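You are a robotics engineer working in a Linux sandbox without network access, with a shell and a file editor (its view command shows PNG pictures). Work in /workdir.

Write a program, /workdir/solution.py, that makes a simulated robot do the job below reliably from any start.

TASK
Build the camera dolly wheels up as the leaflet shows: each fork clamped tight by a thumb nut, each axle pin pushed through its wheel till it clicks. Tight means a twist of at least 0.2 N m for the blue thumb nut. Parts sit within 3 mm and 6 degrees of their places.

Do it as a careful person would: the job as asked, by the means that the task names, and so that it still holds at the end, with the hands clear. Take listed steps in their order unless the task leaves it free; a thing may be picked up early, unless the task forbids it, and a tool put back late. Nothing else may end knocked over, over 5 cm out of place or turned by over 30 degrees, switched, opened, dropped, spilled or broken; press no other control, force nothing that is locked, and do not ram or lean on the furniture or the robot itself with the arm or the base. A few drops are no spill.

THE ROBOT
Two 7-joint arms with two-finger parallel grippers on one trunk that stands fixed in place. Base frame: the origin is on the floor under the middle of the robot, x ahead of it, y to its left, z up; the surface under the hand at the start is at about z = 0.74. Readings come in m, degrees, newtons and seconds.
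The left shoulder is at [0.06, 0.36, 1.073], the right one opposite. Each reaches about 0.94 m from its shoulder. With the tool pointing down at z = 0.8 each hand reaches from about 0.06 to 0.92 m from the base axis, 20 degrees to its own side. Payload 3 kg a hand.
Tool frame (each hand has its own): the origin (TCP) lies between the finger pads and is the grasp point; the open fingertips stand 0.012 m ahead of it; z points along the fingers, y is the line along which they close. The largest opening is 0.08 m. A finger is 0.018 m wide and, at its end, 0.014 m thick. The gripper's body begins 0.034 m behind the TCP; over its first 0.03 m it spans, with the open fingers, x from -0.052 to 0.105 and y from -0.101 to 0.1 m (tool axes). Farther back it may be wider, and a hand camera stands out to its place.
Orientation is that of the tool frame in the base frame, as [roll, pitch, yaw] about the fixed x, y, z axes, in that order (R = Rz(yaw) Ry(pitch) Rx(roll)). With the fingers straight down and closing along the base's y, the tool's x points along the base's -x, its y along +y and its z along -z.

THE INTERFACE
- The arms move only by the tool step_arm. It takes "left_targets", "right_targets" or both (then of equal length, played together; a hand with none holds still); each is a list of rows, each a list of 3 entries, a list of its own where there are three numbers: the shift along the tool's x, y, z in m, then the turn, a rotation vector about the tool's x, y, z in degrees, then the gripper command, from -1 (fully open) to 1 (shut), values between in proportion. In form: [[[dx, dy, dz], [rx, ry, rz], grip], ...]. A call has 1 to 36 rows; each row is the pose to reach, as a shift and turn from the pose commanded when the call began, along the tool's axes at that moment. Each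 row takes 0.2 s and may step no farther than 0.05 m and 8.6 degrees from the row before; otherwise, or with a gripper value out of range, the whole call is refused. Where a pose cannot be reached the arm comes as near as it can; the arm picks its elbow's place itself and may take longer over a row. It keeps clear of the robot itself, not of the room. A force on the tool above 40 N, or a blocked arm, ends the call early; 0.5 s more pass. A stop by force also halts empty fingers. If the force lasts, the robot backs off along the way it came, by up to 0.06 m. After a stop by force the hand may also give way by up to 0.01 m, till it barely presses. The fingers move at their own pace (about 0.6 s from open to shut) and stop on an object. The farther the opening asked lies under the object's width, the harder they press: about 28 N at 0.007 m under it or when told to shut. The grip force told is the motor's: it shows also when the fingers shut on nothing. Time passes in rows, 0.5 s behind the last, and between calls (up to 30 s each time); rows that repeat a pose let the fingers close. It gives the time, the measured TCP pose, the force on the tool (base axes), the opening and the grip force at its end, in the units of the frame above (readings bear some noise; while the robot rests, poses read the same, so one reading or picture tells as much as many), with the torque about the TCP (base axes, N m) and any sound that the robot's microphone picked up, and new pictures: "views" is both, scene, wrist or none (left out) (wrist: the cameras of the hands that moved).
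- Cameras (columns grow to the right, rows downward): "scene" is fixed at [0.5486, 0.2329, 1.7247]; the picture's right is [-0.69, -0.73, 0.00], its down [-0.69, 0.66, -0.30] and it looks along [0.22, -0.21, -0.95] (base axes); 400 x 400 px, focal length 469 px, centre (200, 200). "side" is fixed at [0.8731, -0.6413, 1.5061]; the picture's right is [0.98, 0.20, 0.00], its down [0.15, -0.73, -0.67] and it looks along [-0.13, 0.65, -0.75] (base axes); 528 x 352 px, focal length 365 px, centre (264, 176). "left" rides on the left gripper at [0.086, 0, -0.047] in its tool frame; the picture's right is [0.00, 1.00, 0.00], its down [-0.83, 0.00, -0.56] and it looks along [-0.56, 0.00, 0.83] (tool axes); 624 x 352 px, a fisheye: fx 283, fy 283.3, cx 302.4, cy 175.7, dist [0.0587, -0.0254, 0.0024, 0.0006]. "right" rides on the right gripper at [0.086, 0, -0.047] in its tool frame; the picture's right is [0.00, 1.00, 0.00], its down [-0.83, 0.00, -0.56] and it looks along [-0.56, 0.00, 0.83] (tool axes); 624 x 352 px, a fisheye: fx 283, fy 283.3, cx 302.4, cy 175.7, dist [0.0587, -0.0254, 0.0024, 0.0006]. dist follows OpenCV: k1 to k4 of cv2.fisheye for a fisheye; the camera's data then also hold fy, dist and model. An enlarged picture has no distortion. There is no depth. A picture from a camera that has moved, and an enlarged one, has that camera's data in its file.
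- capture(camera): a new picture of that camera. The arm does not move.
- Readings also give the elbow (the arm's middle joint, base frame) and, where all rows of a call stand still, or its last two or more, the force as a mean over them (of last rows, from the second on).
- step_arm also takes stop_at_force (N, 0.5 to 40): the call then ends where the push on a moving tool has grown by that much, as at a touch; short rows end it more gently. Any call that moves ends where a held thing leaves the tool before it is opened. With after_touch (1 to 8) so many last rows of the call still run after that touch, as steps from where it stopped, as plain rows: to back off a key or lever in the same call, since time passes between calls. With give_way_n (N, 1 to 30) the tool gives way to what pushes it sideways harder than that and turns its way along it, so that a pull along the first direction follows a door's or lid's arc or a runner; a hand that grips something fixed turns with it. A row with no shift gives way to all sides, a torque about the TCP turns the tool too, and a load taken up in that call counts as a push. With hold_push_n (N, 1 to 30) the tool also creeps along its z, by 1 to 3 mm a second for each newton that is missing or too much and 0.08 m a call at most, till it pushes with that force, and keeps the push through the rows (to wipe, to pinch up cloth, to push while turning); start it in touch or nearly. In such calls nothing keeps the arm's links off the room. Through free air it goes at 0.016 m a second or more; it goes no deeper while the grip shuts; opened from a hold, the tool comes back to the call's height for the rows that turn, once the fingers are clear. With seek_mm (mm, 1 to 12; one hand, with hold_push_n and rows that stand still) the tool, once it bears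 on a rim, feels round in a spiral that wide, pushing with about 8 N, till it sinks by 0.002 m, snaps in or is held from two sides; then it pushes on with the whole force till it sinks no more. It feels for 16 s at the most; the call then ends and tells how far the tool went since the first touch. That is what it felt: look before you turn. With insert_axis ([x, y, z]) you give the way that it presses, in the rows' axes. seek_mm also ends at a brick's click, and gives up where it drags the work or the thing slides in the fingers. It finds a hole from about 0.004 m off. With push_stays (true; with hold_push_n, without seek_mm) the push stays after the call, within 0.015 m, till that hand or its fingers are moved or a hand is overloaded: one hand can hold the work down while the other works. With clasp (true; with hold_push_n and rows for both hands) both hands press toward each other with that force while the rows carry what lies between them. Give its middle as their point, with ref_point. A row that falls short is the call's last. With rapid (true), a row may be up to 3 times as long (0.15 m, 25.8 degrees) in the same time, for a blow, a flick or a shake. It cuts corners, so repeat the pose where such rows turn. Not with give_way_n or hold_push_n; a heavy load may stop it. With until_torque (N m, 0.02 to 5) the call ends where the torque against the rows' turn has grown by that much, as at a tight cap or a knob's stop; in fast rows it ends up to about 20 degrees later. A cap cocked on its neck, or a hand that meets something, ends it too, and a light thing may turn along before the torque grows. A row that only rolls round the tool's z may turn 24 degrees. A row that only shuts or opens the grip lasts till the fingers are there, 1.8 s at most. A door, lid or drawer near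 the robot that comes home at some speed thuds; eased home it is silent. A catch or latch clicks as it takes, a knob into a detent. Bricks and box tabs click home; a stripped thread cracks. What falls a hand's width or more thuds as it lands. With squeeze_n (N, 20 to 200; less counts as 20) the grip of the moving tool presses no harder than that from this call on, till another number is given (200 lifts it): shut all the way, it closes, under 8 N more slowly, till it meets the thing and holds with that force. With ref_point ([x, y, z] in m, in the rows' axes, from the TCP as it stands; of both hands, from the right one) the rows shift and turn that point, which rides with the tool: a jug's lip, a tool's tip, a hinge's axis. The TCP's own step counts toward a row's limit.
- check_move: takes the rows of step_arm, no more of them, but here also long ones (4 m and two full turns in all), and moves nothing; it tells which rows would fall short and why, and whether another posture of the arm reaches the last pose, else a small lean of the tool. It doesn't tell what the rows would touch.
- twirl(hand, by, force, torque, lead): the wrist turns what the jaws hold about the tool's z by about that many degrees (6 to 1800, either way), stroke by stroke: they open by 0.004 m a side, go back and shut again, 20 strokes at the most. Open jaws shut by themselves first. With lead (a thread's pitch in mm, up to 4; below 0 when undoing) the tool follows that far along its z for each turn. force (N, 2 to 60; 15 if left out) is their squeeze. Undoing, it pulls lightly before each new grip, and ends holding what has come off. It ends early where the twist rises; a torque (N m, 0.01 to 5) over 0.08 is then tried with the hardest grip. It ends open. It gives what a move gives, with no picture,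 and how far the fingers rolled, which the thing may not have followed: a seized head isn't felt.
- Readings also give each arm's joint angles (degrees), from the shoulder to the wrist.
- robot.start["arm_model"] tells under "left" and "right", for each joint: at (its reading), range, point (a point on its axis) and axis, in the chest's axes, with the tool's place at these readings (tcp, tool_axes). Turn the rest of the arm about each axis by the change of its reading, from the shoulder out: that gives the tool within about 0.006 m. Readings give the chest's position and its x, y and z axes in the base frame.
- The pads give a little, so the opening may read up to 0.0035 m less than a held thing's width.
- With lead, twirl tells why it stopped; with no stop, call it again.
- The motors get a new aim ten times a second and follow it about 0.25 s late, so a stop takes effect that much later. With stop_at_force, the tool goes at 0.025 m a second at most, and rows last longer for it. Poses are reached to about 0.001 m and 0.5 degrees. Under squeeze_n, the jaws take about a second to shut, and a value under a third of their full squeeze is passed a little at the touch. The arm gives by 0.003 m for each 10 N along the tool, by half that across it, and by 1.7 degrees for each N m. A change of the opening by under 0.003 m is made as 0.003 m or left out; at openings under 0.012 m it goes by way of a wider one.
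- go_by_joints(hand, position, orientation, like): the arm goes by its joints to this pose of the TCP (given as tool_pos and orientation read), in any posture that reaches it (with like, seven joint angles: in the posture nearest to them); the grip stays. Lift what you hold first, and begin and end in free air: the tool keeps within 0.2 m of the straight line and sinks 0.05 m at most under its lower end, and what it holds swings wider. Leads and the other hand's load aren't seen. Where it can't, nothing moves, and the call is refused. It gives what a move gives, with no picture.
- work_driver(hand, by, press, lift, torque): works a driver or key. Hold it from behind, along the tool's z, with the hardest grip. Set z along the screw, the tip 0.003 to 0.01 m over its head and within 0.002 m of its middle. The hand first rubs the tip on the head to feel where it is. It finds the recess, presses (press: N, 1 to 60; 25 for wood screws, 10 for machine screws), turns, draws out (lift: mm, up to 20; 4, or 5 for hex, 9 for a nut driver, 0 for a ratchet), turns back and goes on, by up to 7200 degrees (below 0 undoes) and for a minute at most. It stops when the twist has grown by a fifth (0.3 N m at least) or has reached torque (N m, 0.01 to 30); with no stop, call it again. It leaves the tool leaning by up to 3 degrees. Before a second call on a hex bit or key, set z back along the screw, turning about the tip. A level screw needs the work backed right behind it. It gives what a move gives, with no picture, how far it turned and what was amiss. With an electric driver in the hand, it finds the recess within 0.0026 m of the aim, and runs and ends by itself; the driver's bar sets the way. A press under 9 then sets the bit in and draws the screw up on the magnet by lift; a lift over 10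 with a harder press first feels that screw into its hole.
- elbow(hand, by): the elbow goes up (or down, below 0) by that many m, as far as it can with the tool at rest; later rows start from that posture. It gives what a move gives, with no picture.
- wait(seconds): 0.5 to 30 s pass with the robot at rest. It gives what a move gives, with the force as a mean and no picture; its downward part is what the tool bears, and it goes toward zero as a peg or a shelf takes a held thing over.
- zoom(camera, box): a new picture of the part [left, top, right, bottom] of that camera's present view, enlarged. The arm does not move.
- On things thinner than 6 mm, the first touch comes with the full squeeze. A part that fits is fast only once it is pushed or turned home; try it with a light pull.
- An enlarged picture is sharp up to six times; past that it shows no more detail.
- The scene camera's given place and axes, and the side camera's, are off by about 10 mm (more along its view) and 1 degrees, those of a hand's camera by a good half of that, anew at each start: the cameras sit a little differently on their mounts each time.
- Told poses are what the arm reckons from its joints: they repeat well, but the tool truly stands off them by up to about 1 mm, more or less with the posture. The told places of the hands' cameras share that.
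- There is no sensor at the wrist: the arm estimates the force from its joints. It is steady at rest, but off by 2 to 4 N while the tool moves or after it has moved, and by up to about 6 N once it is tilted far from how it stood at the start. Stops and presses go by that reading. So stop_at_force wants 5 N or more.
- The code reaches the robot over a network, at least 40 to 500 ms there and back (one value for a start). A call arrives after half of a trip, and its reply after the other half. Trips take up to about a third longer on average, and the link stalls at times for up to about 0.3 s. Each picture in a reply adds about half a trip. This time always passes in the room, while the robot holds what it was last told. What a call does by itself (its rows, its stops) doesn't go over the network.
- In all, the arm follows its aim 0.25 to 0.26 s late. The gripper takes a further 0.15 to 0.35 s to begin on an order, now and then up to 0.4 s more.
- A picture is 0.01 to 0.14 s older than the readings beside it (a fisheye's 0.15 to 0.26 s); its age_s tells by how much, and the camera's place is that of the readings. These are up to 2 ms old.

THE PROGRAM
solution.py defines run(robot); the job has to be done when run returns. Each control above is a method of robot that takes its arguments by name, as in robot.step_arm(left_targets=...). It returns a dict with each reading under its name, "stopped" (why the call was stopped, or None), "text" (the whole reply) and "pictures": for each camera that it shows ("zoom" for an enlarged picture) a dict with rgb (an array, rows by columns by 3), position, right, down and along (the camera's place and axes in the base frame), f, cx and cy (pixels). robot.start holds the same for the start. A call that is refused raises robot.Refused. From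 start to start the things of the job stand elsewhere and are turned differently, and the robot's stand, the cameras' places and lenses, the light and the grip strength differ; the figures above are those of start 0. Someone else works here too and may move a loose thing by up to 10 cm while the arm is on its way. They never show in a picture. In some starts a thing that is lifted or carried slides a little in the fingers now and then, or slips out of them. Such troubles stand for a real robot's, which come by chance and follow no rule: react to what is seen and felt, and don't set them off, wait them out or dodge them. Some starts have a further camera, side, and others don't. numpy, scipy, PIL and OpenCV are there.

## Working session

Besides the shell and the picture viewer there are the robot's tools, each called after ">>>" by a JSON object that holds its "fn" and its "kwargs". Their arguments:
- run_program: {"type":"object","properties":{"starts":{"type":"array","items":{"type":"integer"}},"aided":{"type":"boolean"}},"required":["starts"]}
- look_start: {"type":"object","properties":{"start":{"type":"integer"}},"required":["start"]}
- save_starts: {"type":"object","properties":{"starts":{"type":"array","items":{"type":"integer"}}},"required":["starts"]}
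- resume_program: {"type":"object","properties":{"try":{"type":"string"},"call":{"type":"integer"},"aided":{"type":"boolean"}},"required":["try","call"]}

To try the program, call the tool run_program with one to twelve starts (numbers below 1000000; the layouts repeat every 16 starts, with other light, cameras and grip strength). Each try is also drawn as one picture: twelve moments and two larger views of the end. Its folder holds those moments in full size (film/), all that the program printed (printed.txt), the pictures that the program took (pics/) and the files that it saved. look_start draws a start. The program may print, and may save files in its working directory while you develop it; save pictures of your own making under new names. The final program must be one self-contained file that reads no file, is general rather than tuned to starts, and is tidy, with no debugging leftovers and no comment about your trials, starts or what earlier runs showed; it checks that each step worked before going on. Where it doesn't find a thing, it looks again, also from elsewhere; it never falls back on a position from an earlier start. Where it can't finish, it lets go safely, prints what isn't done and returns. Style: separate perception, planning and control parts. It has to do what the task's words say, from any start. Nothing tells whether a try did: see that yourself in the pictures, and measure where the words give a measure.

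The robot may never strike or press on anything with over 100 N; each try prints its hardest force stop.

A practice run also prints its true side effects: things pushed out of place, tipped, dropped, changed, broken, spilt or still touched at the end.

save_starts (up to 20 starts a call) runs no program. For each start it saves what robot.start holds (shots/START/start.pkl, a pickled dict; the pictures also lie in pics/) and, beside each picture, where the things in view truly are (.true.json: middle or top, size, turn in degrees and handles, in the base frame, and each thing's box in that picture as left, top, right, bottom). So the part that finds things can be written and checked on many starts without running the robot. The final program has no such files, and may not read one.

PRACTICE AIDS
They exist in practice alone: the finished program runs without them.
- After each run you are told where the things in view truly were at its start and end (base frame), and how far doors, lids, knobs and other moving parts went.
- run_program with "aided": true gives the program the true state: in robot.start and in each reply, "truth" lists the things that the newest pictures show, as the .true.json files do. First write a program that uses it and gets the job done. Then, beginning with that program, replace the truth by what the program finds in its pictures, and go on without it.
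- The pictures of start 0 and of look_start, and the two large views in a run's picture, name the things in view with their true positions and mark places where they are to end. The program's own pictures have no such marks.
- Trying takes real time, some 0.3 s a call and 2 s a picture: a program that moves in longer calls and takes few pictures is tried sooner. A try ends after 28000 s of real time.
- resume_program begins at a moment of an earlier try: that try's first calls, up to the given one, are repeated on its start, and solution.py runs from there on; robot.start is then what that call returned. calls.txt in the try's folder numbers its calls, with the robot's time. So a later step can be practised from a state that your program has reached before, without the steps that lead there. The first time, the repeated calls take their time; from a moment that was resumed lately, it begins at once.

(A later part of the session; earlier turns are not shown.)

```bash
cd /workdir && cat src/20_vision.py src/25_find.py
```

```text
# ----------------------------------------------------------------------------------------------
# Perception: laying a shape on the edges of a picture
# ----------------------------------------------------------------------------------------------

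# How far each of a pose's six axes may stray in a fit.
RESTING = (30.0, 30.0, 0.3, 0.1, 0.1, 30.0)
LEVEL = (30.0, 30.0, 10.0, 1.0, 1.0, 30.0)
FREE = (20.0, 20.0, 20.0, 15.0, 15.0, 15.0)

DIRECTIONS = 8


def lens_project(lens, local):
    """Pixels of points given in a camera's own frame."""
    if "dist" not in lens:
        return local[..., :2] / np.maximum(local[..., 2:], 1.0) * lens["f"] + (lens["cx"], lens["cy"])
    off_axis = np.linalg.norm(local[..., :2], axis=-1, keepdims=True) + 1e-9
    angle = np.arctan2(off_axis, local[..., 2:])
    bent = angle * (1 + sum(k * angle ** (2 * n + 2) for n, k in enumerate(lens["dist"])))
    return local[..., :2] / off_axis * bent * (lens["f"], lens["fy"]) + (lens["cx"], lens["cy"])


class View:
    """A hand camera's picture, with the tool's pose, the camera's mount and what may hide a part."""

    def __init__(self, picture, tool, mount, opening):
        self.lens, self.rgb, self.tool = picture, picture["rgb"], tool
        self.remount(mount)
        self.blockers = [(gripper_shape(opening), tool)]
        smooth = cv2.GaussianBlur(self.rgb.astype(np.float32), (0, 0), 0.8)
        red, green, blue = cv2.split(np.log(smooth + 14.0))
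        tone = cv2.merge([(red + green + blue) / 3, 0.9 * (red - green), 0.9 * (blue - green)])
        self.slopes = [cv2.Sobel(tone, cv2.CV_32F, *order, scale=1 / 8) for order in ((1, 0), (0, 1))]
        self.grain = 0.002 + float(np.median(np.sqrt((self.slopes[0] ** 2 + self.slopes[1] ** 2).sum(2))))
        red, green, blue = cv2.split(np.log(smooth + 6.0))
        self.colours = {"nut": (blue - red > 0.5) & (blue - green > 0.15) & (green - red > 0.08),
                        "wheel": (green - red > 0.25) & (green - blue > 0.12),
                        "pin": (red - green > 0.55) & (red - green > 2.2 * (green - blue))}
        self._maps = {}

    def remount(self, mount):
        self.camera = self.tool @ mount
        self._to_camera = inverse(self.camera)

    def behind(self, things):
        """The same view, knowing that these things hide what lies behind them."""
        view = copy.copy(self)
        view.blockers = self.blockers + [(SHAPES[kind], frame) for kind, frame in things]
        return view

    def without(self, things):
        """The same view with the edges and the colour of these things wiped, so that they pass for no other."""
        view = self.behind(things)
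        kept = np.ones(self.rgb.shape[:2], np.uint8)
        view.colours = {kind: mask.astype(np.uint8) for kind, mask in self.colours.items()}
        for kind, frame in things:
            pixels = np.rint(self.outline(SHAPES[kind], frame, blocked=False)[1]).astype(np.int32)
            for pixel in pixels.tolist():
                cv2.circle(kept, pixel, int(1.5 + 1.8 * self.scale(frame[:3, 3])), 0, -1)
            if kind in view.colours:
                cv2.fillConvexPoly(view.colours[kind], cv2.convexHull(pixels), 0)
        view.colours = {kind: mask * kept for kind, mask in view.colours.items()}
        view.slopes, view._maps = [slope * kept[..., None] for slope in self.slopes], {}
        return view

    def project(self, points):
        return lens_project(self.lens, apply(self._to_camera, points))

    def inside(self, pixels, border=3):
        return ((pixels >= border) & (pixels < np.array(self.rgb.shape[1::-1]) - border)).all(-1)

    def scale(self, point):
        """Pixels per mm near a point."""
        return self.lens["f"] / np.linalg.norm(point - self.camera[:3, 3])

    def on_plane(self, pixels, height):
        """Where the rays of pixels meet a level plane."""
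        flat = (np.asarray(pixels, float) - (self.lens["cx"], self.lens["cy"])) / self.lens["f"]
        rays, eye = np.c_[flat, np.ones(len(flat))] @ self.camera[:3, :3].T, self.camera[:3, 3]
        return eye + rays * (height - eye[2]) / np.minimum(rays[:, 2:], -0.05)

    def unblocked(self, points):
        free = np.ones(len(points), bool)
        for shape, frame in self.blockers:
            back = inverse(frame)
            free &= ~shape.hides(apply(back, points), apply(back, self.camera[:3, 3]), 0.4)
        return free

    def outline(self, shape, frame, rough=False, blocked=True):
        """The shape's edge points that show, in its own frame, with their pixels and normals."""
        eye = apply(inverse(frame), self.camera[:3, 3])
        points, tangents = shape.sketch(eye) if rough else shape.outline(eye)
        world = apply(frame, points)
        pixels = self.project(world)
        run = self.project(apply(frame, points + tangents)) - pixels
        keep = np.linalg.norm(run, axis=1) > 0.25 * self.scale(frame[:3, 3])
        if blocked:
            keep &= self.inside(pixels) & self.unblocked(world)
        return points[keep], pixels[keep], unit(run[keep])[:, ::-1] * (1, -1)

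    def edge_maps(self, slack):
        """For each direction, how clearly an edge lies across it within so many pixels."""
        if slack not in self._maps:
            angles = np.pi * np.arange(DIRECTIONS) / DIRECTIONS
            xx, xy, yy = ((a * b).sum(2) for a, b in itertools.combinations_with_replacement(self.slopes, 2))
            across = [np.sqrt(np.abs(c * c * xx + 2 * c * s * xy + s * s * yy)).astype(np.float32)
                      for c, s in zip(np.cos(angles), np.sin(angles))]
            disc = cv2.getStructuringElement(cv2.MORPH_ELLIPSE, (2 * slack + 1,) * 2)
            maps = []
            for k in range(DIRECTIONS):
                clear = np.maximum(across[k] - 1.3 * across[k - DIRECTIONS // 2], 0) ** 2
                maps.append(cv2.blur(cv2.dilate(clear / (clear + (3 * self.grain) ** 2), disc), (3, 3)))
            maps = np.array(maps) - 0.5 * np.mean(maps, axis=0)
            maps[:, [0, -1], :] = maps[:, :, [0, -1]] = 0.1
            self._maps[slack] = maps
        return self._maps[slack]

    def nearest_edges(self, pixels, normals, span):
        """For each pixel the offset along its normal to the likeliest edge, and that edge's clearness."""
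        steps = np.arange(-np.ceil(span) - 1, np.ceil(span) + 1.1, 0.5)
        spots = (pixels[:, None] + steps[:, None] * normals[:, None]).astype(np.float32)
        sx, sy = (cv2.remap(slope, spots, None, cv2.INTER_CUBIC, borderMode=cv2.BORDER_REPLICATE)
                  for slope in self.slopes)
        nx, ny = normals[:, 0, None, None], normals[:, 1, None, None]
        across, along = np.linalg.norm(sx * nx + sy * ny, axis=2), np.linalg.norm(sx * ny - sy * nx, axis=2)
        before, centre, after = across[:, :-2], across[:, 1:-1], across[:, 2:]
        clear = np.maximum(centre - along[:, 1:-1], 0) * ((centre >= before) & (centre > after))
        merit = np.sqrt(clear) * np.exp(-0.5 * (steps[1:-1] / (0.7 * span)) ** 2)
        best = np.arange(len(pixels)), merit.argmax(1)
        fraction = (before - after)[best] / (2 * (before - 2 * centre + after)[best] - 1e-9)
        clearness = clear[best] ** 2 / (clear[best] ** 2 + (2.5 * self.grain) ** 2)
        return steps[1:-1][best[1]] + 0.5 * np.clip(fraction, -1, 1), clearness


def best_shift(view, shape, frame, axes, half, step, blocked=True):
    """The score and the pose of the shape's best shift along two axes, on a grid."""
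    points, pixels, normals = view.outline(shape, frame, rough=True, blocked=blocked)
    world = apply(frame, points)
    if view.inside(pixels).sum() < 12:
        return -1.0, frame
    maps = view.edge_maps(max(1, int(round(0.5 * step * view.scale(frame[:3, 3])))))
    line = np.arange(-(half // step), half // step + 1) * step
    shifts = np.stack(np.meshgrid(line, line), axis=-1).reshape(-1, 2)
    rates = np.stack([view.project(world + axis) - pixels for axis in axes], axis=-1)
    columns, rows = np.rint(pixels[..., None] + rates @ shifts.T).astype(int).transpose(1, 0, 2)
    bins = np.rint(np.arctan2(normals[:, 1], normals[:, 0]) / np.pi * DIRECTIONS).astype(int) % DIRECTIONS
    scores = maps[bins[:, None], rows.clip(0, maps.shape[1] - 1), columns.clip(0, maps.shape[2] - 1)].mean(0)
    return scores.max(), shifted(frame, shifts[scores.argmax()] @ np.array(axes))


def leaders(scored, count, same=partial(within, distance=5.0, angle=11.0)):
    """The best few of the scored poses that differ from one another."""
    best = []
    for score, frame in sorted(scored, key=lambda entry: -entry[0]):
        if not any(same(frame, other) for _, other in best):
            best.append((score, frame))
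            if len(best) == count:
                break
    return best


def edge_equations(view, shape, frame, span):
    """Weighted rows and right sides that tie a step of the pose to the edges seen."""
    points, pixels, normals = view.outline(shape, frame)
    if len(points) < 8:
        return np.zeros((0, 6)), np.zeros(0)
    scale = view.scale(frame[:3, 3])
    span = max(span * scale, 1.5)
    offsets, clearness = view.nearest_edges(pixels, normals, span)
    pull = np.stack([((view.project(apply(frame, points + 0.1 * axis)) - pixels) * normals).sum(1) / 0.1
                     for axis in (X, Y, Z)], axis=1)
    weights = np.sqrt(clearness / (1 + (offsets / (0.4 * span)) ** 2) ** 2) / max(0.6 * scale, 1.5)
    return np.hstack([pull, np.radians(np.cross(points, pull))]) * weights[:, None], offsets * weights


def support(view, shape, frame):
    """The share of the shape's outline that edges in the picture bear out."""
    _, pixels, normals = view.outline(shape, frame)
    if len(pixels) < 20:
        return 0.0
    slack = max(0.45 * view.scale(frame[:3, 3]), 0.9)
    offsets, clearness = view.nearest_edges(pixels, normals, 1.5 * slack)
    return float(np.mean(clearness * np.exp(-0.5 * (offsets / slack) ** 4)))


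def fit(view, shape, start, spread, spans=(2.5, 2.0, 1.5, 1.0, 0.8, 0.6, 0.6)):
    """The support and the pose that lays the outline on edges, sought within ever smaller spans."""
    frame, spread = start, np.array(spread, float)
    for span in spans:
        rows, sides = edge_equations(view, shape, frame, span)
        rows, sides = np.vstack([rows, np.diag(1 / spread)]), np.r_[sides, difference(frame, start) / spread]
        frame = nudged(frame, np.linalg.lstsq(rows, sides, rcond=None)[0])
    return support(view, shape, frame), frame


# ----------------------------------------------------------------------------------------------
# Perception: finding parts in a view
# ----------------------------------------------------------------------------------------------

WORK_AREA = ((545.0, -520.0), (965.0, 460.0))
TILE = 44.0

# How well an outline must be borne out for a glimpse, a sighting and a plain sighting.
GLIMPSED = 0.33
SEEN = 0.42
PLAIN = 0.65

# Heights over the table and turns of things as they are laid out; rolls and pitches of fallen ones.
REST_Z = {"deck": 0.0, "fork": 0.0, "nut": 0.0, "wheel": 31.0, "pin": 15.5}
YAWS = {"deck": range(0, 180, 4), "fork": range(0, 360, 10), "nut": [0], "wheel": range(0, 180, 10),
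        "pin": range(0, 360, 12)}
TILTS = {"fork": [*itertools.product((-20, 0, 20), (-15, 0, 15)), (45, 0), (-45, 0), (0, 35), (0, -35),
                  (90, 0), (-90, 0), (0, 90), (180, 0), (180, -34)],
         "nut": [(0, pitch) for pitch in (0, 25, 55, 90, 120, 155, 180)],
         "wheel": [(0, pitch) for pitch in (0, 20, 45, 70, 90)],
         "pin": [(0, pitch) for pitch in (-50, -25, -5, 15, 45, 90)]}

COLOUR_SPOTS = {"nut": [(9 * c, 9 * s, z) for c, s in ((1, 0), (0, 1), (-1, 0), (0, -1)) for z in (7, 10, 13)],
                "wheel": [(x, 22 * np.sin(a), 22 * np.cos(a)) for x in (-5, 5) for a in np.arange(10) * np.pi / 5],
                "pin": [(x, y, z) for x in (4, 9, 14) for y in (-3, 3) for z in (-3, 3)]}
FORK_TAIL = SHAPES["fork"].around((0, 0, 0), 38.0)
IN_FINGERS = {"fork": (0.7, 10, 10, 15, 0.7, 0.7), "nut": (10, 0.7, 10, 0.7, 15, 0.01),
              "wheel": (0.7, 10, 10, 0.01, 0.7, 0.7), "pin": (10, 0.7, 10, 0.01, 15, 0.7)}

NOMINAL_MOUNT = pose((86.0, 0.0, -47.5), rotation=np.column_stack(
    [Y, unit(np.array([-0.8275, 0, -0.5615])), unit(np.array([-0.5615, 0, 0.8275]))]))
MOUNT_SPREAD = np.array([6.0, 6.0, 6.0, 0.7, 0.7, 0.7])


def overlap(kind, first, second):
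    """Whether two poses are too near for two parts of a kind."""
    return np.linalg.norm(middle(kind, first) - middle(kind, second)) < 0.5 * RADII[kind] + 12


def in_work_area(places):
    return np.all((places[..., :2] >= WORK_AREA[0]) & (places[..., :2] <= WORK_AREA[1]), axis=-1)


def at_rest(kind, frame):
    """The pose of a thing that lies there as it is laid out."""
    return pose((*frame[:2, 3], TABLE_Z + REST_Z[kind]), yaw_of(frame))


def is_at_rest(kind, frame):
    return np.abs(difference(frame, at_rest(kind, frame))).max() < 0.6


def shows_colour(view, kind, frame):
    """Whether a part shows its kind's colour there, if it has one."""
    if kind not in COLOUR_SPOTS:
        return True
    pixels = view.project(apply(frame, COLOUR_SPOTS[kind]))
    columns, rows = pixels[view.inside(pixels)].astype(int).T
    return view.colours[kind][rows, columns].sum() > 0.2 * len(pixels)


def shown_share(view, kind, frame):
    """How much of a part's outline lies in the picture, hidden by nothing."""
    whole, shown = (len(view.outline(SHAPES[kind], frame, True, blocked)[0]) for blocked in (False, True))
    return shown / max(whole, 1)


def tiles(view, kind):
    """Places of the work area, a tile apart, that the view shows and where a part of this kind may lie."""
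    if kind in COLOUR_SPOTS:
        pixels = np.argwhere(view.colours[kind][::2, ::2])[:, ::-1] * 2
        spots = np.vstack([view.on_plane(pixels, TABLE_Z + height) for height in (10, 35)])
        cells, counts = np.unique(np.round(spots[in_work_area(spots), :2] / TILE), axis=0, return_counts=True)
        return cells[counts >= 8] * TILE
    places = np.array(list(itertools.product(*(np.arange(low, high, TILE) for low, high in zip(*WORK_AREA)))))
    pixels = view.project(np.c_[places, np.full(len(places), TABLE_Z)])
    return places[view.inside(pixels, border=110 if kind == "deck" else 25)]


def rest_lies(kind):
    """The poses of a thing as it is laid out, its middle over the origin."""
    centred = pose(np.multiply(MIDDLES[kind], (-1, -1, 0)))
    return [pose((TABLE_Z + REST_Z[kind]) * Z, yaw) @ centred for yaw in YAWS[kind]]


def fallen_lies(kind):
    """The poses of a part that has fallen on the table or on something low, its middle over the origin."""
    tilts = [turn(pitch * Y) @ turn(roll * X) @ pose(np.negative(MIDDLES[kind])) for roll, pitch in TILTS[kind]]
    heights = (6,) if kind == "fork" else (3, 22)
    return [pose((TABLE_Z + height - lowest(kind, tilt)) * Z, yaw) @ tilt
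            for tilt in tilts for height in heights for yaw in range(0, 360, 12)]


def matches(view, kind, places, lies, spread, count):
    """Scored poses of parts of a kind that lie near these places in one of these ways, best first."""
    shape, found = SHAPES[kind], []
    scored = [best_shift(view, shape, shifted(lie, (*place, 0)), (X, Y), 0.56 * TILE, 3.5, blocked=False)
              for place in places for lie in lies]
    for _, start in leaders(scored, 3 * count):
        score, frame = fit(view, shape, start, spread, (4, 3, 3, 2.5, 2, 1.5, 1, 1))
        if kind == "fork":
            score = min(score, 1.4 * support(view, FORK_TAIL, frame))
        if (in_work_area(middle(kind, frame)) and -12 < lowest(kind, frame) - TABLE_Z < 60
                and shows_colour(view, kind, frame) and shown_share(view, kind, frame) > 0.6):
            found.append((score, frame))
    return leaders(found, count, partial(overlap, kind))


def detect(view, kind, spread=RESTING, count=5):
    """Scored poses of the things of a kind that lie as they are laid out, best first."""
    return matches(view, kind, tiles(view, kind), rest_lies(kind), spread, count)


def detect_stray(view, kind, known, spot):
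    """Scored poses of a part that is none of the known things, however it lies near a spot."""
    known = [(other, *fit(view, SHAPES[other], frame, LEVEL)) for other, frame in known
             if view.inside(view.project(middle(other, frame)), border=-80)]
    view = view.without([(other, frame) for other, score, frame in known if score >= GLIMPSED])
    found, places = detect(view, kind, count=2), tiles(view, kind)
    if kind == "fork":
        if found and found[0][0] >= PLAIN + 0.1:
            return found
        places = places[np.linalg.norm(places - spot[:2], axis=1) < 105]
    fallen = matches(view, kind, places, fallen_lies(kind), FREE, 8)
    return found + [(score - 0.04, frame) for score, frame in fallen]


def relocate(view, shape, frame, pivot, spread=RESTING, slack=14.0):
    """The support and the pose of a thing near where it is expected, maybe turned a little about a pivot."""
    best = fit(view, shape, frame, spread)
    if best[0] < PLAIN:
        starts = [pose(pivot, yaw) @ pose(-pivot) @ frame for yaw in range(-15, 16, 3)]
        scored = [best_shift(view, shape, start, (X, Y), slack, 1.5) for start in starts]
        best = best_of([best] + [fit(view, shape, start, spread) for _, start in leaders(scored, 3)])
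    return best


def held_pose(view, kind, frame):
    """The support and the pose of a part in the fingers, where it may have slid and swung."""
    shape = SHAPES[kind]
    best = fit(view, shape, frame, IN_FINGERS[kind])
    if best[0] < PLAIN:
        swings = [0] if kind == "wheel" else range(-30, 31, 5)
        starts = [view.tool @ turn(swing * Y) @ inverse(view.tool) @ frame for swing in swings]
        scored = [best_shift(view, shape, start, view.tool[:3, [0, 2]].T, 14.0, 1.5) for start in starts]
        best = best_of([best] + [fit(view, shape, start, IN_FINGERS[kind]) for _, start in leaders(scored, 4)])
    return best


def along_its_way(view, kind, seat, axis, length):
    """The support of a part that lies somewhere along an axis from a seat, and its step from that seat."""
    spread = np.r_[0.7 + 5 * np.abs(axis), np.ones(3)]
    score, frame = best_of(fit(view, SHAPES[kind], seat @ pose(way * axis), spread, (1.5, 1.2, 0.8, 0.6, 0.6))
                           for way in np.arange(0, length + 1, 2.0))
    return score * shows_colour(view, kind, frame), difference(seat, frame)


def solve_mount(sightings):
    """The camera's mount, the pose of a fork on the table that it saw from several sides, and the misfit."""
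    marks = [(view, *view.outline(SHAPES["fork"], frame, rough=True)[:2], view.scale(frame[:3, 3]))
             for view, frame in sightings]
    first = sightings[0][1]

    def poses(step):
        return nudged(NOMINAL_MOUNT, step[:6]), pose((*step[6:8], TABLE_Z), step[8])

    def misfits(step):
        mount, fork = poses(step)
        errors = [(lens_project(view.lens, apply(inverse(view.tool @ mount) @ fork, points)) - pixels).ravel() / scale
                  for view, points, pixels, scale in marks]
        return np.concatenate([0.6 * step[:6] / MOUNT_SPREAD] + errors)

    result = least_squares(misfits, np.r_[np.zeros(6), first[:2, 3], yaw_of(first)])
    return *poses(result.x), np.sqrt(np.mean(result.fun ** 2))
```

```bash
cd /workdir && cat src/30_planning.py src/32_grasps.py src/35_drag.py
```

```text
# ----------------------------------------------------------------------------------------------
# Planning: what the arms reach and what is known of the table
# ----------------------------------------------------------------------------------------------

SHOULDER = (60.0, 360.0, 1073.0)
WRIST_BACK = 207.0
WRIST_ASIDE = 88.0
ARM_SPAN = 703.0
ROLL_MIDDLE = -45.0
ROLL_SPAN = 150.0
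MOST_INWARD = 26.0

STEPS = ("fork", "nut", "wheel", "pin")
SEATS = {"fork": pose(), "nut": pose((0, 0, NUT_SEAT_Z)), "wheel": pose((SLOT_X, 0, AXLE_Z)),
         "pin": pose((WALLS[-1], 0, AXLE_Z))}

# The room that a rack takes round a part that it holds: along x, along y, and its height.
RACKS = {"wheel": ((-28, 28), (-34, 34), 22), "pin": ((-62, 46), (-30, 30), 0)}


class Reach:
    """Which tool poses an arm can take, and lines between them that keep its wrist in range."""

    def __init__(self, sign):
        self.sign = sign
        self.shoulder = np.array(SHOULDER) * (1, sign, 1)

    def excess(self, tool):
        """By how much a pose lies too far out; negative if it is within reach."""
        offset = tool[:3, 3] - WRIST_BACK * tool[:3, 2] - self.shoulder
        along = offset @ tool[:3, 2]
        return np.hypot(along, np.linalg.norm(offset - along * tool[:3, 2]) - WRIST_ASIDE) - ARM_SPAN

    def middle_heading(self, tool):
        return bearing(tool[:3, 3] - self.shoulder) + self.sign * ROLL_MIDDLE

    def roll(self, tool):
        """The wrist's roll from the middle of its range, counted like a heading."""
        return wrapped(heading_of(tool) - self.middle_heading(tool))

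    def twist(self, tool):
        """How far the hand is turned from looking straight out from the shoulder."""
        return abs(self.roll(tool) + self.sign * ROLL_MIDDLE)

    def allows(self, *tools):
        for tool in tools:
            outward, sideways, _ = np.degrees(tool[:3, 2] @ pose(yaw=bearing(tool[:3, 3] - self.shoulder))[:3, :3])
            if self.excess(tool) > 0 or outward < -MOST_INWARD or abs(self.roll(tool)) > ROLL_SPAN - abs(sideways):
                return False
        return True

    def path(self, corners, stride):
        """Poses along straight lines through the corners, in steps that the robot takes."""
        poses = []
        for start, end in zip(corners[:-1], corners[1:]):
            first, last = (self.middle_heading(tool) + self.roll(tool) for tool in (start, end))
            tilt_from, tilt_to = inverse(pose(start[:3, 3], first)) @ start, inverse(pose(end[:3, 3], last)) @ end
            tilt, shift = difference(tilt_from, tilt_to), end[:3, 3] - start[:3, 3]
            angle = abs(last - first) + np.linalg.norm(tilt)
            count = int(np.ceil(max(np.linalg.norm(shift) / stride, angle / 8.3) - 1e-6))
            for share in np.arange(1, count + 1) / max(count, 1):
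                frame = pose(start[:3, 3] + share * shift, first + share * (last - first))
                poses.append(frame @ nudged(tilt_from, share * tilt))
        return poses or [corners[-1]]


class Site:
    """One corner of the deck: the kinds of part mounted there, and whether the next is set on already."""

    def __init__(self, end, side):
        self.offset = pose((end * STUD_AT[0], side * STUD_AT[1], DECK_TOP), 0 if end > 0 else 180)
        self.landmarks = SHAPES["deck"].around(apply(self.offset, 25 * X), 62.0)
        self.name = ("near " if side > 0 else "far ") + ("left" if end > 0 else "right")
        self.parts = []
        self.begun = False


class Bench:
    """What is known of the things on the table."""

    def __init__(self):
        self.deck = None
        self.sites = [Site(end, side) for side in (1, -1) for end in (1, -1)]
        self.loose = {kind: [] for kind in STEPS}
        self.racked = []
        self.vanished = []
        self.failed_poses = []

    def seat(self, site, kind="fork"):
        return self.deck @ site.offset @ SEATS[kind]

    def due(self, kind):
        """The sites that are ready for a part of this kind."""
        return [site for site in self.sites if len(site.parts) == STEPS.index(kind)]

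    def lacks(self, kind):
        """Whether fewer parts of a kind are known than are still needed."""
        return len(self.loose[kind]) < sum(kind not in site.parts and not site.begun for site in self.sites)

    def mounted(self):
        return [(kind, self.seat(site, kind)) for site in self.sites for kind in site.parts]

    def things(self, without=None):
        """The kinds and poses of all that is known, but for one loose part."""
        loose = [(kind, part) for kind in STEPS for part in self.loose[kind] if part is not without]
        return [("deck", self.deck)] + self.mounted() + loose

    def knows(self, kind, part):
        return any(other == kind and overlap(kind, part, frame) for other, frame in self.things())

    def letdowns(self, kind, part):
        """How often a close look has not borne out a part that seemed to lie there."""
        return sum(other == kind and overlap(kind, part, frame) for other, frame in self.vanished)

    def failures(self, tool):
        """How often the hand has come to grief at about this pose."""
        return sum(within(failed, tool, 12.0, 25.0) for failed in self.failed_poses)

    def note(self, kind, part):
        self.loose[kind].append(part)
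        if kind in RACKS and is_at_rest(kind, part):
            self.racked.append((kind, part))

    def site_holding(self, kind, part):
        """The site on whose stud this nut sits or in whose fork this pin sticks, if any."""
        for site in self.due(kind) if kind in ("nut", "pin") else []:
            seat, axis = self.seat(site, kind), 2 if kind == "nut" else 0
            offset = difference(seat, part)[:3]
            if (seat[:3, axis] @ part[:3, axis] > 0.95 and -6 < offset[axis] < (14 if kind == "nut" else 30)
                    and np.linalg.norm(np.delete(offset, axis)) < 8):
                return site
        return None

    def forget(self, kind, part, gone=False):
        """Strikes a loose part off the list, and the rack round it if it is gone from its place."""
        self.loose[kind] = [other for other in self.loose[kind] if other is not part]
        self.racked = [entry for entry in self.racked if not (gone and entry[1] is part)]

    def rack_points(self):
        points = [np.zeros((0, 3))]
        for kind, part in self.racked:
            xs, ys, top = RACKS[kind]
            grid = itertools.product(np.linspace(*xs, 11), np.linspace(*ys, 9), [top - REST_Z[kind]])
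            points.append(apply(part, list(grid)))
        return np.vstack(points)

    def obstacles(self, without=None):
        """Points on everything but one loose part."""
        points = [apply(frame, SHAPES[kind].points) for kind, frame in self.things(without)]
        return np.vstack(points + [self.rack_points()])


# ----------------------------------------------------------------------------------------------
# Planning: grasps and moves
# ----------------------------------------------------------------------------------------------

# A grip is the tool's pose in a part's frame. These are the ones with which the parts are mounted.
GRIPS = {"fork": [tool_pose((SLOT_X, 0, 30.0), heading) for heading in (90, -90)],
         "nut": [tool_pose((0, 0, z), 0) for z in (16.0, 18.5)],
         "wheel": [tool_pose((0, 0, 23.0), heading) for heading in (90, -90)],
         "pin": [tool_pose((PIN_HEAD / 2, 0, z), 180) for z in (6.5, 8.0)]}
WIDTHS = {"fork": 30.0, "nut": 25.0, "wheel": 18.0, "pin": 15.0}
SEAT_YAWS = {"fork": (0,), "nut": (90, -90), "wheel": (0, 180), "pin": (0,)}
HOVERS = {"fork": (-34, 0, -22), "nut": (-12, 0, -24), "wheel": (-22, 0, -42), "pin": (-35, 0, -48)}

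# Where a toppled part can be pinched: the point, the line along which the fingers close, the width.
PINCHES = {"fork": [((SLOT_X, 0, z), X, 30.0) for z in (18, 30)] + [((x, 0, 2), Y, 38.0) for x in (12, 26)],
           "nut": [((0, 0, 10), Y, 25.0)],
           "wheel": [((0, 0, 12), X, 18.0), ((0, 0, 0), Y, 50.0)],
           "pin": [((PIN_HEAD / 2, 0, 0), Y, 15.0)]}

HAND_BOXES = [((-52, -101, -110), (52, 101, -34)), ((0, -35, -80), (105, 35, -34))]
GAPE = 13.0
LOOK_HEIGHT = 62.0
MOST_LEAN = 45

Grasp = namedtuple("Grasp", "cost tool grip width")


def hand_boxes(width):
    """The room that the hand takes when it is opened for a thing of this width."""
    return np.array(gripper_shape(width + GAPE).boxes + HAND_BOXES, float)


def hand_bottom(tool, width):
    return tool[2, 3] + (hand_boxes(width) * tool[2, :3]).min(1).sum(1).min()


def clearance(tool, width, obstacles):
    """The least room between the open hand and the obstacles."""
    points = apply(inverse(tool), obstacles)
    points = points[np.abs(points).max(1) < 135]
    gaps = [np.maximum(np.maximum(low - points, points - high), 0) for low, high in hand_boxes(width)]
    return np.linalg.norm(gaps, axis=2).min(initial=25.0)


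def spins(kind, part):
    """The poses of a part that cannot be told from this one."""
    if kind == "fork":
        return [part]
    axis = part[:3, 2 if kind == "nut" else 0]
    level = unit(np.cross(Z, axis) + 1e-6 * np.cross(axis, X))
    if kind == "nut":
        first = pose(part[:3, 3], rotation=np.column_stack([np.cross(level, axis), level, axis]))
        return [first @ pose(yaw=angle) for angle in range(0, 360, 15)]
    first = pose(part[:3, 3], rotation=np.column_stack([axis, level, np.cross(axis, level)]))
    near_top = np.arange(-MOST_LEAN, MOST_LEAN + 1, 5 if kind == "wheel" else 2.5)
    return [first @ turn(angle * X) for angle in (near_top if abs(axis[2]) < 0.3 else range(0, 360, 15))]


def tilt_of(kind, part):
    """How far a part is tipped from the way that it is mounted."""
    upright = part[2, 2] if kind in ("fork", "nut") else np.hypot(part[2, 1], part[2, 2])
    return np.degrees(np.arccos(np.clip(upright, -1, 1)))


def can_approach(reach, tool):
    return reach.allows(tool, tool @ pose(-LOOK_HEIGHT * Z), shifted(tool, 32 * Z))


def grasp_cost(bench, reach, tool, room):
    """What speaks against a grasp: little room, a leaning or twisted hand, and having failed before."""
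    return 0.5 * max(0, 10 - room) ** 2 + lean_of(tool) / 2 + reach.twist(tool) / 30 + 40 * bench.failures(tool)


def mounting_grasps(bench, reach, kind, part):
    """The grasps of a loose part with which it can be mounted straight away."""
    obstacles, floor, width, grasps = bench.obstacles(part), lowest(kind, part), WIDTHS[kind], []
    for spun, grip in itertools.product(spins(kind, part), GRIPS[kind]):
        tool, shallow = spun @ grip, grip[2, 3] - GRIPS[kind][0][2, 3]
        if lean_of(tool) < MOST_LEAN + 1 and can_approach(reach, tool) and hand_bottom(tool, width) > floor - 1.2:
            room = clearance(tool, width, obstacles)
            if room >= 2:
                grasps.append(Grasp(grasp_cost(bench, reach, tool, room) + 12 * shallow, tool, grip, width))
    return grasps


def laying(kind, grip, width):
    """How a held part is laid down most nearly upright: the cost, the tool's lean and its height."""
    options = []
    for lean in range(-MOST_LEAN - 10, MOST_LEAN + 1, 5):
        tool = tool_pose((0, 0, 0), 0, lean)
        part = tool @ inverse(grip)
        bottom = lowest(kind, part)
        drop = max(0.0, bottom - hand_bottom(tool, width) + 1.5)
        options.append((tilt_of(kind, part) + 3 * drop + (lean / 20) ** 2, lean, TABLE_Z - bottom + drop))
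    return cheapest(options)


def pinch_poses(kind, part):
    """Tool poses that pinch a part however it lies, clear of what it lies on, each with the width."""
    floor = lowest(kind, part) + 2.0
    for spun, (point, line, width), sign in itertools.product(spins(kind, part), PINCHES[kind], (1, -1)):
        across = sign * spun[:3, :3] @ line
        if abs(across[2]) > 0.35 or (kind == "wheel" and width < 20 and spun[2, 2] < 0.995):
            continue
        down = unit(across[2] * across - Z)
        plumb = pose(apply(spun, point), rotation=np.column_stack([np.cross(across, down), across, down]))
        for lean in (-45, -30, -15, 0, 15, 25, 30, 35):
            tool = plumb @ turn(lean * Y)
            rise = max(0.0, floor - hand_bottom(tool, width))
            if rise * abs(tool[2, 0]) < 7.5 and rise * abs(tool[2, 2]) < 10:
                yield shifted(tool, rise * Z), width


def righting_grasps(bench, reach, kind, part):
    """The grasps of a loose part with which it can be laid down elsewhere, as upright as may be."""
    obstacles, grasps = np.vstack([bench.obstacles(part), apply(part, SHAPES[kind].points)]), []
    for tool, width in pinch_poses(kind, part):
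        if can_approach(reach, tool):
            grip, room = inverse(part) @ tool, clearance(tool, width, obstacles)
            cost = grasp_cost(bench, reach, tool, room) + 2 * laying(kind, grip, width)[0] + 60 * (room < 1)
            grasps.append(Grasp(cost, tool, grip, width))
    return grasps


def any_grasps(bench, reach, kind, part):
    return mounting_grasps(bench, reach, kind, part) or righting_grasps(bench, reach, kind, part)


def placings(reach, kind, seat, grip):
    """The turns of a part about the vertical with which an arm can bring it to its seat, each with a cost."""
    options = []
    for yaw in SEAT_YAWS[kind]:
        tool = seat @ pose(yaw=yaw) @ grip
        if reach.allows(tool, tool @ pose(HOVERS[kind])):
            options.append((-reach.roll(tool) if kind == "nut" else reach.twist(tool), yaw))
    return options


def grasps_for(bench, reach, kind, site, grasps):
    return [grasp for grasp in grasps if placings(reach, kind, bench.seat(site, kind), grasp.grip)]


def next_move(bench, arms, kind, active):
    """The cheapest way to mount one more part of a kind: the cost, the arm, the loose part and the site."""
    moves, midline = [], bench.deck[1, 3]
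    for arm, part in itertools.product(arms, bench.loose[kind]):
        grasps, place = mounting_grasps(bench, arm.reach, kind, part), middle(kind, part)
        for site in bench.due(kind):
            grasp, seat = cheapest(grasps_for(bench, arm.reach, kind, site, grasps)), bench.seat(site)[:3, 3]
            if grasp:
                across = sum(max(0, -arm.reach.sign * (spot[1] - midline)) for spot in (place, seat))
                order = abs(place[1] - midline) if kind == "fork" else 10 * (arm is not active)
                moves.append((grasp.cost + across + order + seat[0] / 20, arm, part, site))
    return cheapest(moves)


def next_shift(bench, arms, kind, parts):
    """The cheapest way to take up one of these parts so as to lay it down better: the cost, arm and part."""
    return cheapest((grasp.cost, arm, part) for arm, part in itertools.product(arms, parts)
                    for grasp in any_grasps(bench, arm.reach, kind, part))


def spare_place(bench, arm, users):
    """The tool's pose for laying the held part on a free spot, if it can be within one of these arms' reach."""
    kind, grip, width = arm.load
    _, lean, height = laying(kind, grip, width)
    obstacles, spots, options = bench.obstacles(), [], []
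    for spot in itertools.product(range(610, 881, 30), range(-420, 421, 30), [TABLE_Z]):
        room = np.linalg.norm(obstacles[:, :2] - spot[:2], axis=1).min() - RADII[kind]
        excess = min(user.reach.excess(tool_pose(spot + 20 * Z, 0)) for user in users)
        if room > 8 and not intrusion([bench.deck], [spot], 0) and arm.reach.excess(tool_pose(spot, 0)) < 0:
            way = np.linalg.norm(spot - arm.tool[:3, 3])
            spots.append((way / 8 + max(0, 55 - room) + 2 * max(0, excess + 25) + max(0, 660 - spot[0]) / 5, spot))
    for (cost, spot), heading in itertools.product(sorted(spots)[:15], range(0, 360, 30)):
        tool = tool_pose((0, 0, height), heading, lean)
        tool = shifted(tool, (spot - middle(kind, tool @ inverse(grip))) * (1, 1, 0))
        if can_approach(arm.reach, tool):
            cramped = 0.5 * max(0, 15 - clearance(tool, width, obstacles)) ** 2
            rolled = abs(abs(arm.reach.roll(tool)) - 75) / 15
            options.append((cost + cramped + rolled + 40 * bench.failures(tool), tool))
    return cheapest(options)


# ----------------------------------------------------------------------------------------------
# Planning: drawing the deck within reach
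# ----------------------------------------------------------------------------------------------

DRAG_RADIUS = 130.0
NEAREST_DECK_X = 665.0
REACH_MARGIN = 15.0
WORK_SPOTS = ((0, 0, 19), (SLOT_X, 0, 30), (WALLS[-1] + PIN_SHAFT + 20, 0, 38))

Pull = namedtuple("Pull", "cost arm site grip width shift in_the_way")


def site_excess(deck, site, arm):
    """By how much the work at a site lies beyond an arm's reach."""
    return max(arm.reach.excess(tool_pose(spot, 0)) for spot in apply(deck @ site.offset, WORK_SPOTS))


def own_arm(deck, site, arms):
    """The arm on the side to which a site's fork points."""
    return max(arms, key=lambda arm: arm.reach.sign * (deck @ site.offset)[1, 0])


def dragged(deck, site, shift, steps=5):
    """The deck's poses as it is pulled along a straight line: it swings about a stud, not about a fork."""
    poses, stud = [], site.offset[:3, 3] * (1, 1, 0)
    for _ in range(steps):
        lever, step = deck[:3, :3] @ stud, shift / steps
        swing = np.degrees((lever[0] * step[1] - lever[1] * step[0]) / (DRAG_RADIUS ** 2 + lever @ lever))
        deck = pose(deck[:3, 3] + lever + step, yaw_of(deck) + swing * ("nut" not in site.parts)) @ pose(-stud)
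        poses.append(deck)
    return poses


def intrusion(decks, points, margin):
    """How far the deck, grown by a margin, runs into a set of points."""
    depths = [(np.add(DECK_HALF, margin) - np.abs(apply(inverse(deck), points)[:, :2])).min(1) for deck in decks]
    return np.max(depths, initial=0.0)


def handles(site):
    """The grips by which the deck can be pulled at a site, and the width that they hold."""
    if "nut" not in site.parts:
        return [tool_pose((0, 0, 17.5), heading) for heading in (0, 180)], 2 * STUD_RADIUS
    return ([] if "pin" in site.parts else GRIPS["fork"]), WIDTHS["fork"]


def next_pull(bench, arms, kind):
    """The pull that best brings the sites within reach while the deck runs into little."""
    loose = [(other, part, apply(part, SHAPES[other].points[::4])) for other in STEPS for part in bench.loose[other]
             if other not in RACKS]
    racks, pulls = bench.rack_points()[::3], []
    for site, shift in itertools.product(bench.sites, itertools.product(range(-168, 1, 12), range(-84, 85, 12))):
        shift, (grips, width) = np.r_[shift, 0.0], handles(site)
        tools = [(arm, grip, bench.seat(site) @ grip) for arm in arms for grip in grips]
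        holds = [(arm.reach.twist(tool) / 60 + max(0, -arm.reach.sign * tool[1, 3]) / 10, arm, grip)
                 for arm, grip, tool in tools if arm.reach.allows(tool, shifted(tool, shift))]
        decks = dragged(bench.deck, site, shift) if holds else None
        if not holds or decks[-1][0, 3] < NEAREST_DECK_X:
            continue
        short = {other: site_excess(decks[-1], other, own_arm(decks[-1], other, arms)) + REACH_MARGIN
                 for other in bench.sites}
        if min(short[other] for other in bench.due(kind)) > 0:
            continue
        depths = [(intrusion(decks, points, 8), other, part) for other, part, points in loose]
        cost, arm, grip = cheapest(holds)
        cost += sum(25 + excess / 2 for excess in short.values() if excess > 0) + np.linalg.norm(shift) / 10
        cost += 3 * sum(depth for depth, _, _ in depths) + 10 * intrusion(decks, racks, 4)
        cost += 0.3 * sum(intrusion(decks[-1:], points, 45) for _, _, points in loose)
        cost += 0.4 * abs(yaw_of(decks[-1]) - 90)
        pulls.append(Pull(cost, arm, site, grip, width, shift, [entry[1:] for entry in depths if entry[0] > 14]))
    return cheapest(pulls)
```

```bash
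cd /workdir && cat src/40_control.py src/50_lookout.py
```

```text
# ----------------------------------------------------------------------------------------------
# Control
# ----------------------------------------------------------------------------------------------

CLEAR_Z = 811.0
FULL_OPENING = 80.0
TOUCH_N = 8.0

Load = namedtuple("Load", "kind grip width")


class Mishap(Exception):
    """A step went wrong in a way that a fresh look and another go may mend."""


class Arm:
    """One arm with its gripper and its camera."""

    def __init__(self, robot, side):
        self.robot, self.side = robot, side
        self.reach = Reach(1 if side == "left" else -1)
        self.lens = robot.start["pictures"][side]
        self.mount = NOMINAL_MOUNT
        self.grip = -1.0
        self.load = None
        self._read(robot.start)
        self.came_from = self.tool

    def _read(self, reply):
        rotation = Rotation.from_euler("xyz", reply[self.side + "_orientation"], degrees=True).as_matrix()
        self.tool = pose(1000 * np.array(reply[self.side + "_tool_pos"]), rotation=rotation)
        self.width = 1000 * reply[self.side + "_width"]
        self.squeeze = reply[self.side + "_grasp_force"]
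        self.wrist = reply[self.side + "_joint angles"][6]
        self.stopped, self.text = reply.get("stopped"), reply.get("text", "")

    def _call(self, control, **arguments):
        try:
            return getattr(self.robot, control)(**arguments)
        except self.robot.Refused as refusal:
            raise Mishap(f"the robot refused a call: {refusal}") from refusal

    def play(self, steps, **options):
        """Runs one call of steps, each from the pose commanded now; true if nothing stopped it."""
        rows = [[np.divide(step[:3], 1000).tolist(), np.array(step[3:], float).tolist(), self.grip] for step in steps]
        self.came_from = self.tool
        self._read(self._call("step_arm", **{self.side + "_targets": rows}, views="none", **options))
        if self.load and self.width < 4:
            kind, self.load = self.load.kind, None
            raise Mishap(f"a {kind} slipped from the fingers")
        return not self.stopped

    def follow(self, poses, **options):
        """Runs through poses and comes to rest at the last; true if nothing stopped it."""
        poses, start = list(poses) + [poses[-1]], self.tool
        for first in range(0, len(poses), 20):
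            batch = poses[first:first + 20]
            if not self.play([difference(start, frame) for frame in batch], **options):
                return False
            start = batch[-1]
        return True

    def move(self, *targets, stride=35.0):
        """Straight lines through free air."""
        if not self.follow(self.reach.path([self.tool, *targets], min(stride, 25.0) if self.load else stride)):
            raise Mishap(f"the {self.side} arm was stopped: {self.stopped}")
        if not within(self.tool, targets[-1], 9.0, 6.0):
            raise Mishap(f"the {self.side} arm fell short of its aim")

    def hang(self, tool):
        """How far the fingers, or what they hold, reach below the tool's point."""
        bottom = lowest(self.load.kind, tool @ inverse(self.load.grip)) if self.load else np.inf
        return max(20.0, tool[2, 3] - bottom)

    def travel(self, target, height=CLEAR_Z):
        """Up till everything passes over a height, across, and down to the target."""
        ends = [] if within(self.tool, target, 15.0, 20.0) else [self.tool, target]
        self.move(*[shifted(end, max(0.0, height + self.hang(end) - end[2, 3]) * Z) for end in ends], target)

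    def feel(self, target, force=TOUCH_N):
        """Slowly along a line till the target or a touch; how far short of the target it ended."""
        self.follow(self.reach.path([self.tool, target], 4.0), stop_at_force=force)
        return np.linalg.norm(target[:3, 3] - self.tool[:3, 3])

    def seek(self):
        """Feels round for a hole with what the fingers hold."""
        self.play([np.zeros(6)] * 2, hold_push_n=TOUCH_N, seek_mm=3)

    def lift(self, height):
        self.move(shifted(self.tool, height * Z), stride=15.0)

    def preshape(self, opening):
        """Sets the opening that the jaws take during the next move."""
        self.grip = float(np.clip(1 - 2 * opening / FULL_OPENING, -1, 1))

    def jaws(self, opening, **options):
        self.preshape(opening)
        self.play([np.zeros(6)] * 2, **options)

    def let_go(self):
        """Opens just enough and draws the fingers back."""
        self.load = None
        self.jaws(max(self.width + 10, 20))
        self.move(self.tool @ pose(-40 * Z), stride=15.0)

    def roll_left(self, way):
        """How far the wrist can still roll, clockwise (1) or back (-1)."""
        return ROLL_SPAN + way * self.reach.sign * (self.wrist - ROLL_MIDDLE)

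    def screw(self, angle, advance):
        """Rolls the hand about its fingers while it advances along them."""
        count = max(1, int(np.ceil(abs(angle) / 22)))
        if not self.play([np.array([0, 0, advance, 0, 0, angle]) * (k + 1) / count for k in range(count)]):
            raise Mishap(f"the {self.side} arm was stopped: {self.stopped}")

    def tighten(self, torque):
        """Turns what is between the jaws a little; whether the twist rose to the torque."""
        self._read(self._call("twirl", hand=self.side, by=60, force=60, torque=torque))
        self.preshape(self.width)
        return "rose to the torque" in self.text

    def park(self):
        self.travel(tool_pose((520, 400 * self.reach.sign, 960), 0), height=880)

    def aimed(self, point, distance, heading, lean):
        """The tool pose from which the camera looks straight at a point; headings count toward the other arm."""
        tool = tool_pose((0, 0, 0), -self.reach.sign * heading, lean)
        return shifted(tool, point - apply(tool @ self.mount, distance * Z))

    def look(self, point, radius):
        """An enlarged view of what lies within a radius of a point."""
        local = apply(inverse(self.tool @ self.mount), point)
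        size = np.array(self.lens["rgb"].shape[1::-1])
        half = int(np.clip(self.lens["f"] * np.arctan2(radius, np.linalg.norm(local)), 50, size[1] // 2 - 1))
        centre = np.clip(lens_project(self.lens, local).astype(int), half, size - half)
        reply = self._call("zoom", camera=self.side, box=np.r_[centre - half, centre + half].tolist())
        return View(reply["pictures"]["zoom"], self.tool, self.mount, self.width)


# ----------------------------------------------------------------------------------------------
# The job: looking
# ----------------------------------------------------------------------------------------------

# A view is given by the hand's heading and lean, and maybe by the camera's distance.
VIEW_ANGLES = ((0, -10), (65, -5), (-30, 0), (135, -8), (25, 12))
CALIBRATION_VIEWS = ((0, 0, 150), (90, -25, 240), (180, 0, 150), (100, 10, 170), (20, -25, 200))
OVERVIEWS = ((745, 0, 0, -14), (700, 50, 60, -8), (790, -40, -35, -5))
STATIONS = {"left": (270.0, 20.0), "right": (-330.0, -80.0)}
SWEEP = [np.array([x, y, TABLE_Z]) for x in (650, 830) for y in range(-420, 421, 140)]
FOUND = 0.5

# The axis along which each kind of part goes to its seat, and how far from it the part may still be.
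WAYS = {"nut": (Z, 9), "wheel": (Z, 4), "pin": (X, 28)}


class Lookout:
    """Takes the hands' cameras about and keeps the bench up to date with what they show."""

    def __init__(self, arms, bench):
        self.arms, self.bench = arms, bench
        self.active = arms[0]
        self.angles = deque(VIEW_ANGLES)

    def use(self, arm):
        """Clears the table for one arm."""
        if arm is not self.active:
            self.active.park()
        self.active = arm
        return arm

    def look_down(self, point, distance, radius):
        """A view of a spot, each time from another side, by the hand in use if that one gets there."""
        others = [arm for arm in self.arms if arm is not self.active and not self.active.load]
        self.angles.rotate(-1)
        for arm, angles in itertools.product([self.active] + others, self.angles):
            tool = arm.aimed(point, distance, *angles)
            if arm.reach.allows(tool) and arm.reach.sign * tool[1, 3] > -190:
                if not arm.load:
                    arm.preshape(FULL_OPENING)
                self.use(arm).travel(tool)
                return arm.look(point, radius)
        return None

    def overview(self, arm, variant):
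        """Wide views of an arm's half of the table, from the outside inward."""
        x, aside, heading, lean = OVERVIEWS[variant % len(OVERVIEWS)]
        views = []
        for y in STATIONS[arm.side]:
            point = np.array([x, y + aside * arm.reach.sign, TABLE_Z])
            self.use(arm).travel(arm.aimed(point, 340, heading, lean))
            views.append(arm.look(point, 200))
        return views

    def calibrate(self, arm, fork):
        """Finds how the hand's camera is mounted, from a fork seen from several sides."""
        sightings, misfit = [], 0.0
        for heading, lean, distance in CALIBRATION_VIEWS:
            point = middle("fork", fork)
            tool = arm.aimed(point, distance, heading, lean)
            if misfit <= 0.6 and arm.reach.allows(tool):
                arm.travel(tool)
                view = arm.look(point, 65)
                score, seen = relocate(view, SHAPES["fork"], fork, point, FREE, slack=18)
                if score >= FOUND:
                    sightings.append((view, seen))
                    arm.mount, fork, misfit = solve_mount(sightings)
        if len(sightings) < 4 or misfit > 0.6:
            arm.mount = NOMINAL_MOUNT
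        return arm.mount is not NOMINAL_MOUNT

    def calibrated_overview(self, arm):
        for variant in range(5):
            views = self.overview(arm, variant)
            found = (detect(view, "fork", LEVEL, 3) for view in views[::-1])
            forks = next(filter(None, ([fork for score, fork in each if score >= FOUND] for each in found)), [])
            if forks and self.calibrate(arm, forks[variant // 2 % len(forks)]):
                for view in views:
                    view.remount(arm.mount)
                return views
        raise Mishap(f"the {arm.side} camera could not be calibrated")

    def survey(self):
        """Calibrates both cameras and finds the deck and the loose parts."""
        for arm in self.arms[::-1]:
            arm.park()
        views = [view for arm in self.arms for view in self.calibrated_overview(arm)]
        if not any(self.note_deck(view, FOUND) for view in views[::-2]):
            self.find_deck()
        for kind in STEPS:
            found = [entry for view in views for entry in detect(view, kind) if entry[0] >= SEEN]
            for _, part in leaders(found, len(self.bench.sites), partial(overlap, kind)):
                self.bench.note(kind, at_rest(kind, part))

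    def note_deck(self, view, least):
        score, deck = best_of(detect(view, "deck", count=2), (0, None))
        if score >= least:
            before = 90 if self.bench.deck is None else yaw_of(self.bench.deck)
            self.bench.deck = at_rest("deck", deck) @ pose(yaw=180 * (abs(wrapped(yaw_of(deck) - before)) > 90))
        return score >= least

    def find_deck(self):
        point = np.array([770.0, -30.0, TABLE_Z]) if self.bench.deck is None else self.bench.deck[:3, 3]
        for distance in (320, 340, 380, 400, 420):
            view = self.look_down(point, distance, 220)
            if view and self.note_deck(view, GLIMPSED):
                return
        raise Mishap("the deck was not found")

    def search(self, kind, spots):
        """Looks for a missing part near these spots, then all over the table; whether it was found."""
        bench = self.bench
        for spot in spots + sorted(SWEEP, key=lambda place: np.linalg.norm(place - spots[0])):
            point = np.r_[np.clip(spot[:2], (610, -440), (880, 440)), TABLE_Z + 15]
            view = self.look_down(point, 230, 135)
            found = detect_stray(view, kind, bench.things(), point) if view else []
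            score, part = best_of([(score - 0.06 * bench.letdowns(kind, part), part) for score, part in found
                                   if not bench.knows(kind, part)], (0, None))
            if score >= FOUND:
                site = bench.site_holding(kind, part)
                if site:
                    site.begun = True
                else:
                    bench.note(kind, part)
                return True
        return False

    def refind(self, arm, kind, part):
        """The pose of a loose part from close by."""
        bench, shape, point = self.bench, SHAPES[kind], middle(kind, part)
        bench.forget(kind, part, gone=True)
        view = arm.look(point, RADII[kind] + 20).behind(bench.things())
        score, seen = relocate(view, shape, part, point) if is_at_rest(kind, part) else (0, None)
        if score < PLAIN:
            free_score, free = relocate(view, shape, part, point, FREE)
            score, seen = (free_score, free) if free_score > score + 0.1 else (score, seen)
        if score < SEEN or not shows_colour(view, kind, seen):
            bench.vanished.append((kind, part))
            raise Mishap(f"a {kind} is no longer where it was")
        bench.note(kind, seen)
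        return seen

    def locate_site(self, view, site):
        """Renews the deck's pose from a close view of one of its sites; whether the view shows that."""
        bench, seat = self.bench, self.bench.seat(site)
        view = view.behind([(kind, frame) for kind, frame in bench.mounted() if not np.allclose(frame, seat)])
        if site.parts:
            score, fork = relocate(view, SHAPES["fork"], seat, seat[:3, 3])
            deck, least = fork @ inverse(site.offset), SEEN
        else:
            (score, deck), least = relocate(view, site.landmarks, bench.deck, seat[:3, 3]), GLIMPSED
        if score >= least:
            stud = np.r_[apply(deck, site.offset[:3, 3])[:2], TABLE_Z + DECK_TOP]
            bench.deck = pose(stud, yaw_of(deck)) @ pose(-site.offset[:3, 3])
        return score >= least

    def locate_load_and_site(self, arm, site):
        """Renews the grip on the held part and the pose of the site below; whether that was seen."""
        kind, part = arm.load.kind, arm.tool @ inverse(arm.load.grip)
        view = arm.look((apply(self.bench.seat(site), (30, 0, 10)) + middle(kind, part)) / 2, 78)
        score, part = held_pose(view, kind, part)
        if score < GLIMPSED or abs(arm.width - arm.load.width) > 3:
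            raise Mishap(f"the {kind} does not sit in the fingers")
        arm.load = arm.load._replace(grip=inverse(part) @ arm.tool)
        if not self.locate_site(view.behind([(kind, part)]), site):
            return False
        if kind == "pin" and not shows_colour(view, "wheel", self.bench.seat(site, "wheel")):
            site.parts.pop()
            raise Mishap(f"the wheel is gone from the {site.name} site")
        return True

    def pin_depth(self, arm, site):
        """How deep the held pin is in its fork, which may have been pushed along instead."""
        seat, pin = self.bench.seat(site, "wheel"), arm.tool @ inverse(arm.load.grip)
        view = arm.look(seat[:3, 3], 60).behind([("pin", pin)])
        score, step = along_its_way(view, "wheel", seat, -X, 24)
        proud = difference(self.bench.seat(site, "pin"), pin)[0] - (step[0] if score >= SEEN else 0)
        return PIN_SHAFT - proud

    def inspect(self, arm, site, kind):
        """Looks down on a site for the part that was set on; the step by which it lies from its seat."""
        bench = self.bench
        tools = [(abs(heading), bench.seat(site) @ tool_pose((35, -15 * np.sign(heading), 95), heading))
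                 for heading in (90, -90, 60, -60)]
        tools.sort(key=lambda entry: (-entry[0], abs(arm.reach.roll(entry[1]) - arm.reach.roll(arm.tool))))
        for tool in filter(arm.reach.allows, (tool for _, tool in tools)):
            arm.travel(tool)
            view, seat, score = arm.look(apply(bench.seat(site), (40, 0, 22)), 70), bench.seat(site, kind), 0
            if kind == "fork":
                score, fork = relocate(view.behind(bench.mounted()), SHAPES[kind], seat, seat[:3, 3], FREE)
                step = difference(seat, fork)
            elif self.locate_site(view.behind([(kind, seat)]), site):
                score, step = along_its_way(view.behind(bench.mounted()), kind, bench.seat(site, kind), *WAYS[kind])
            if score >= SEEN:
                return step
        raise Mishap(f"no {kind} is seen at the {site.name} site")
```

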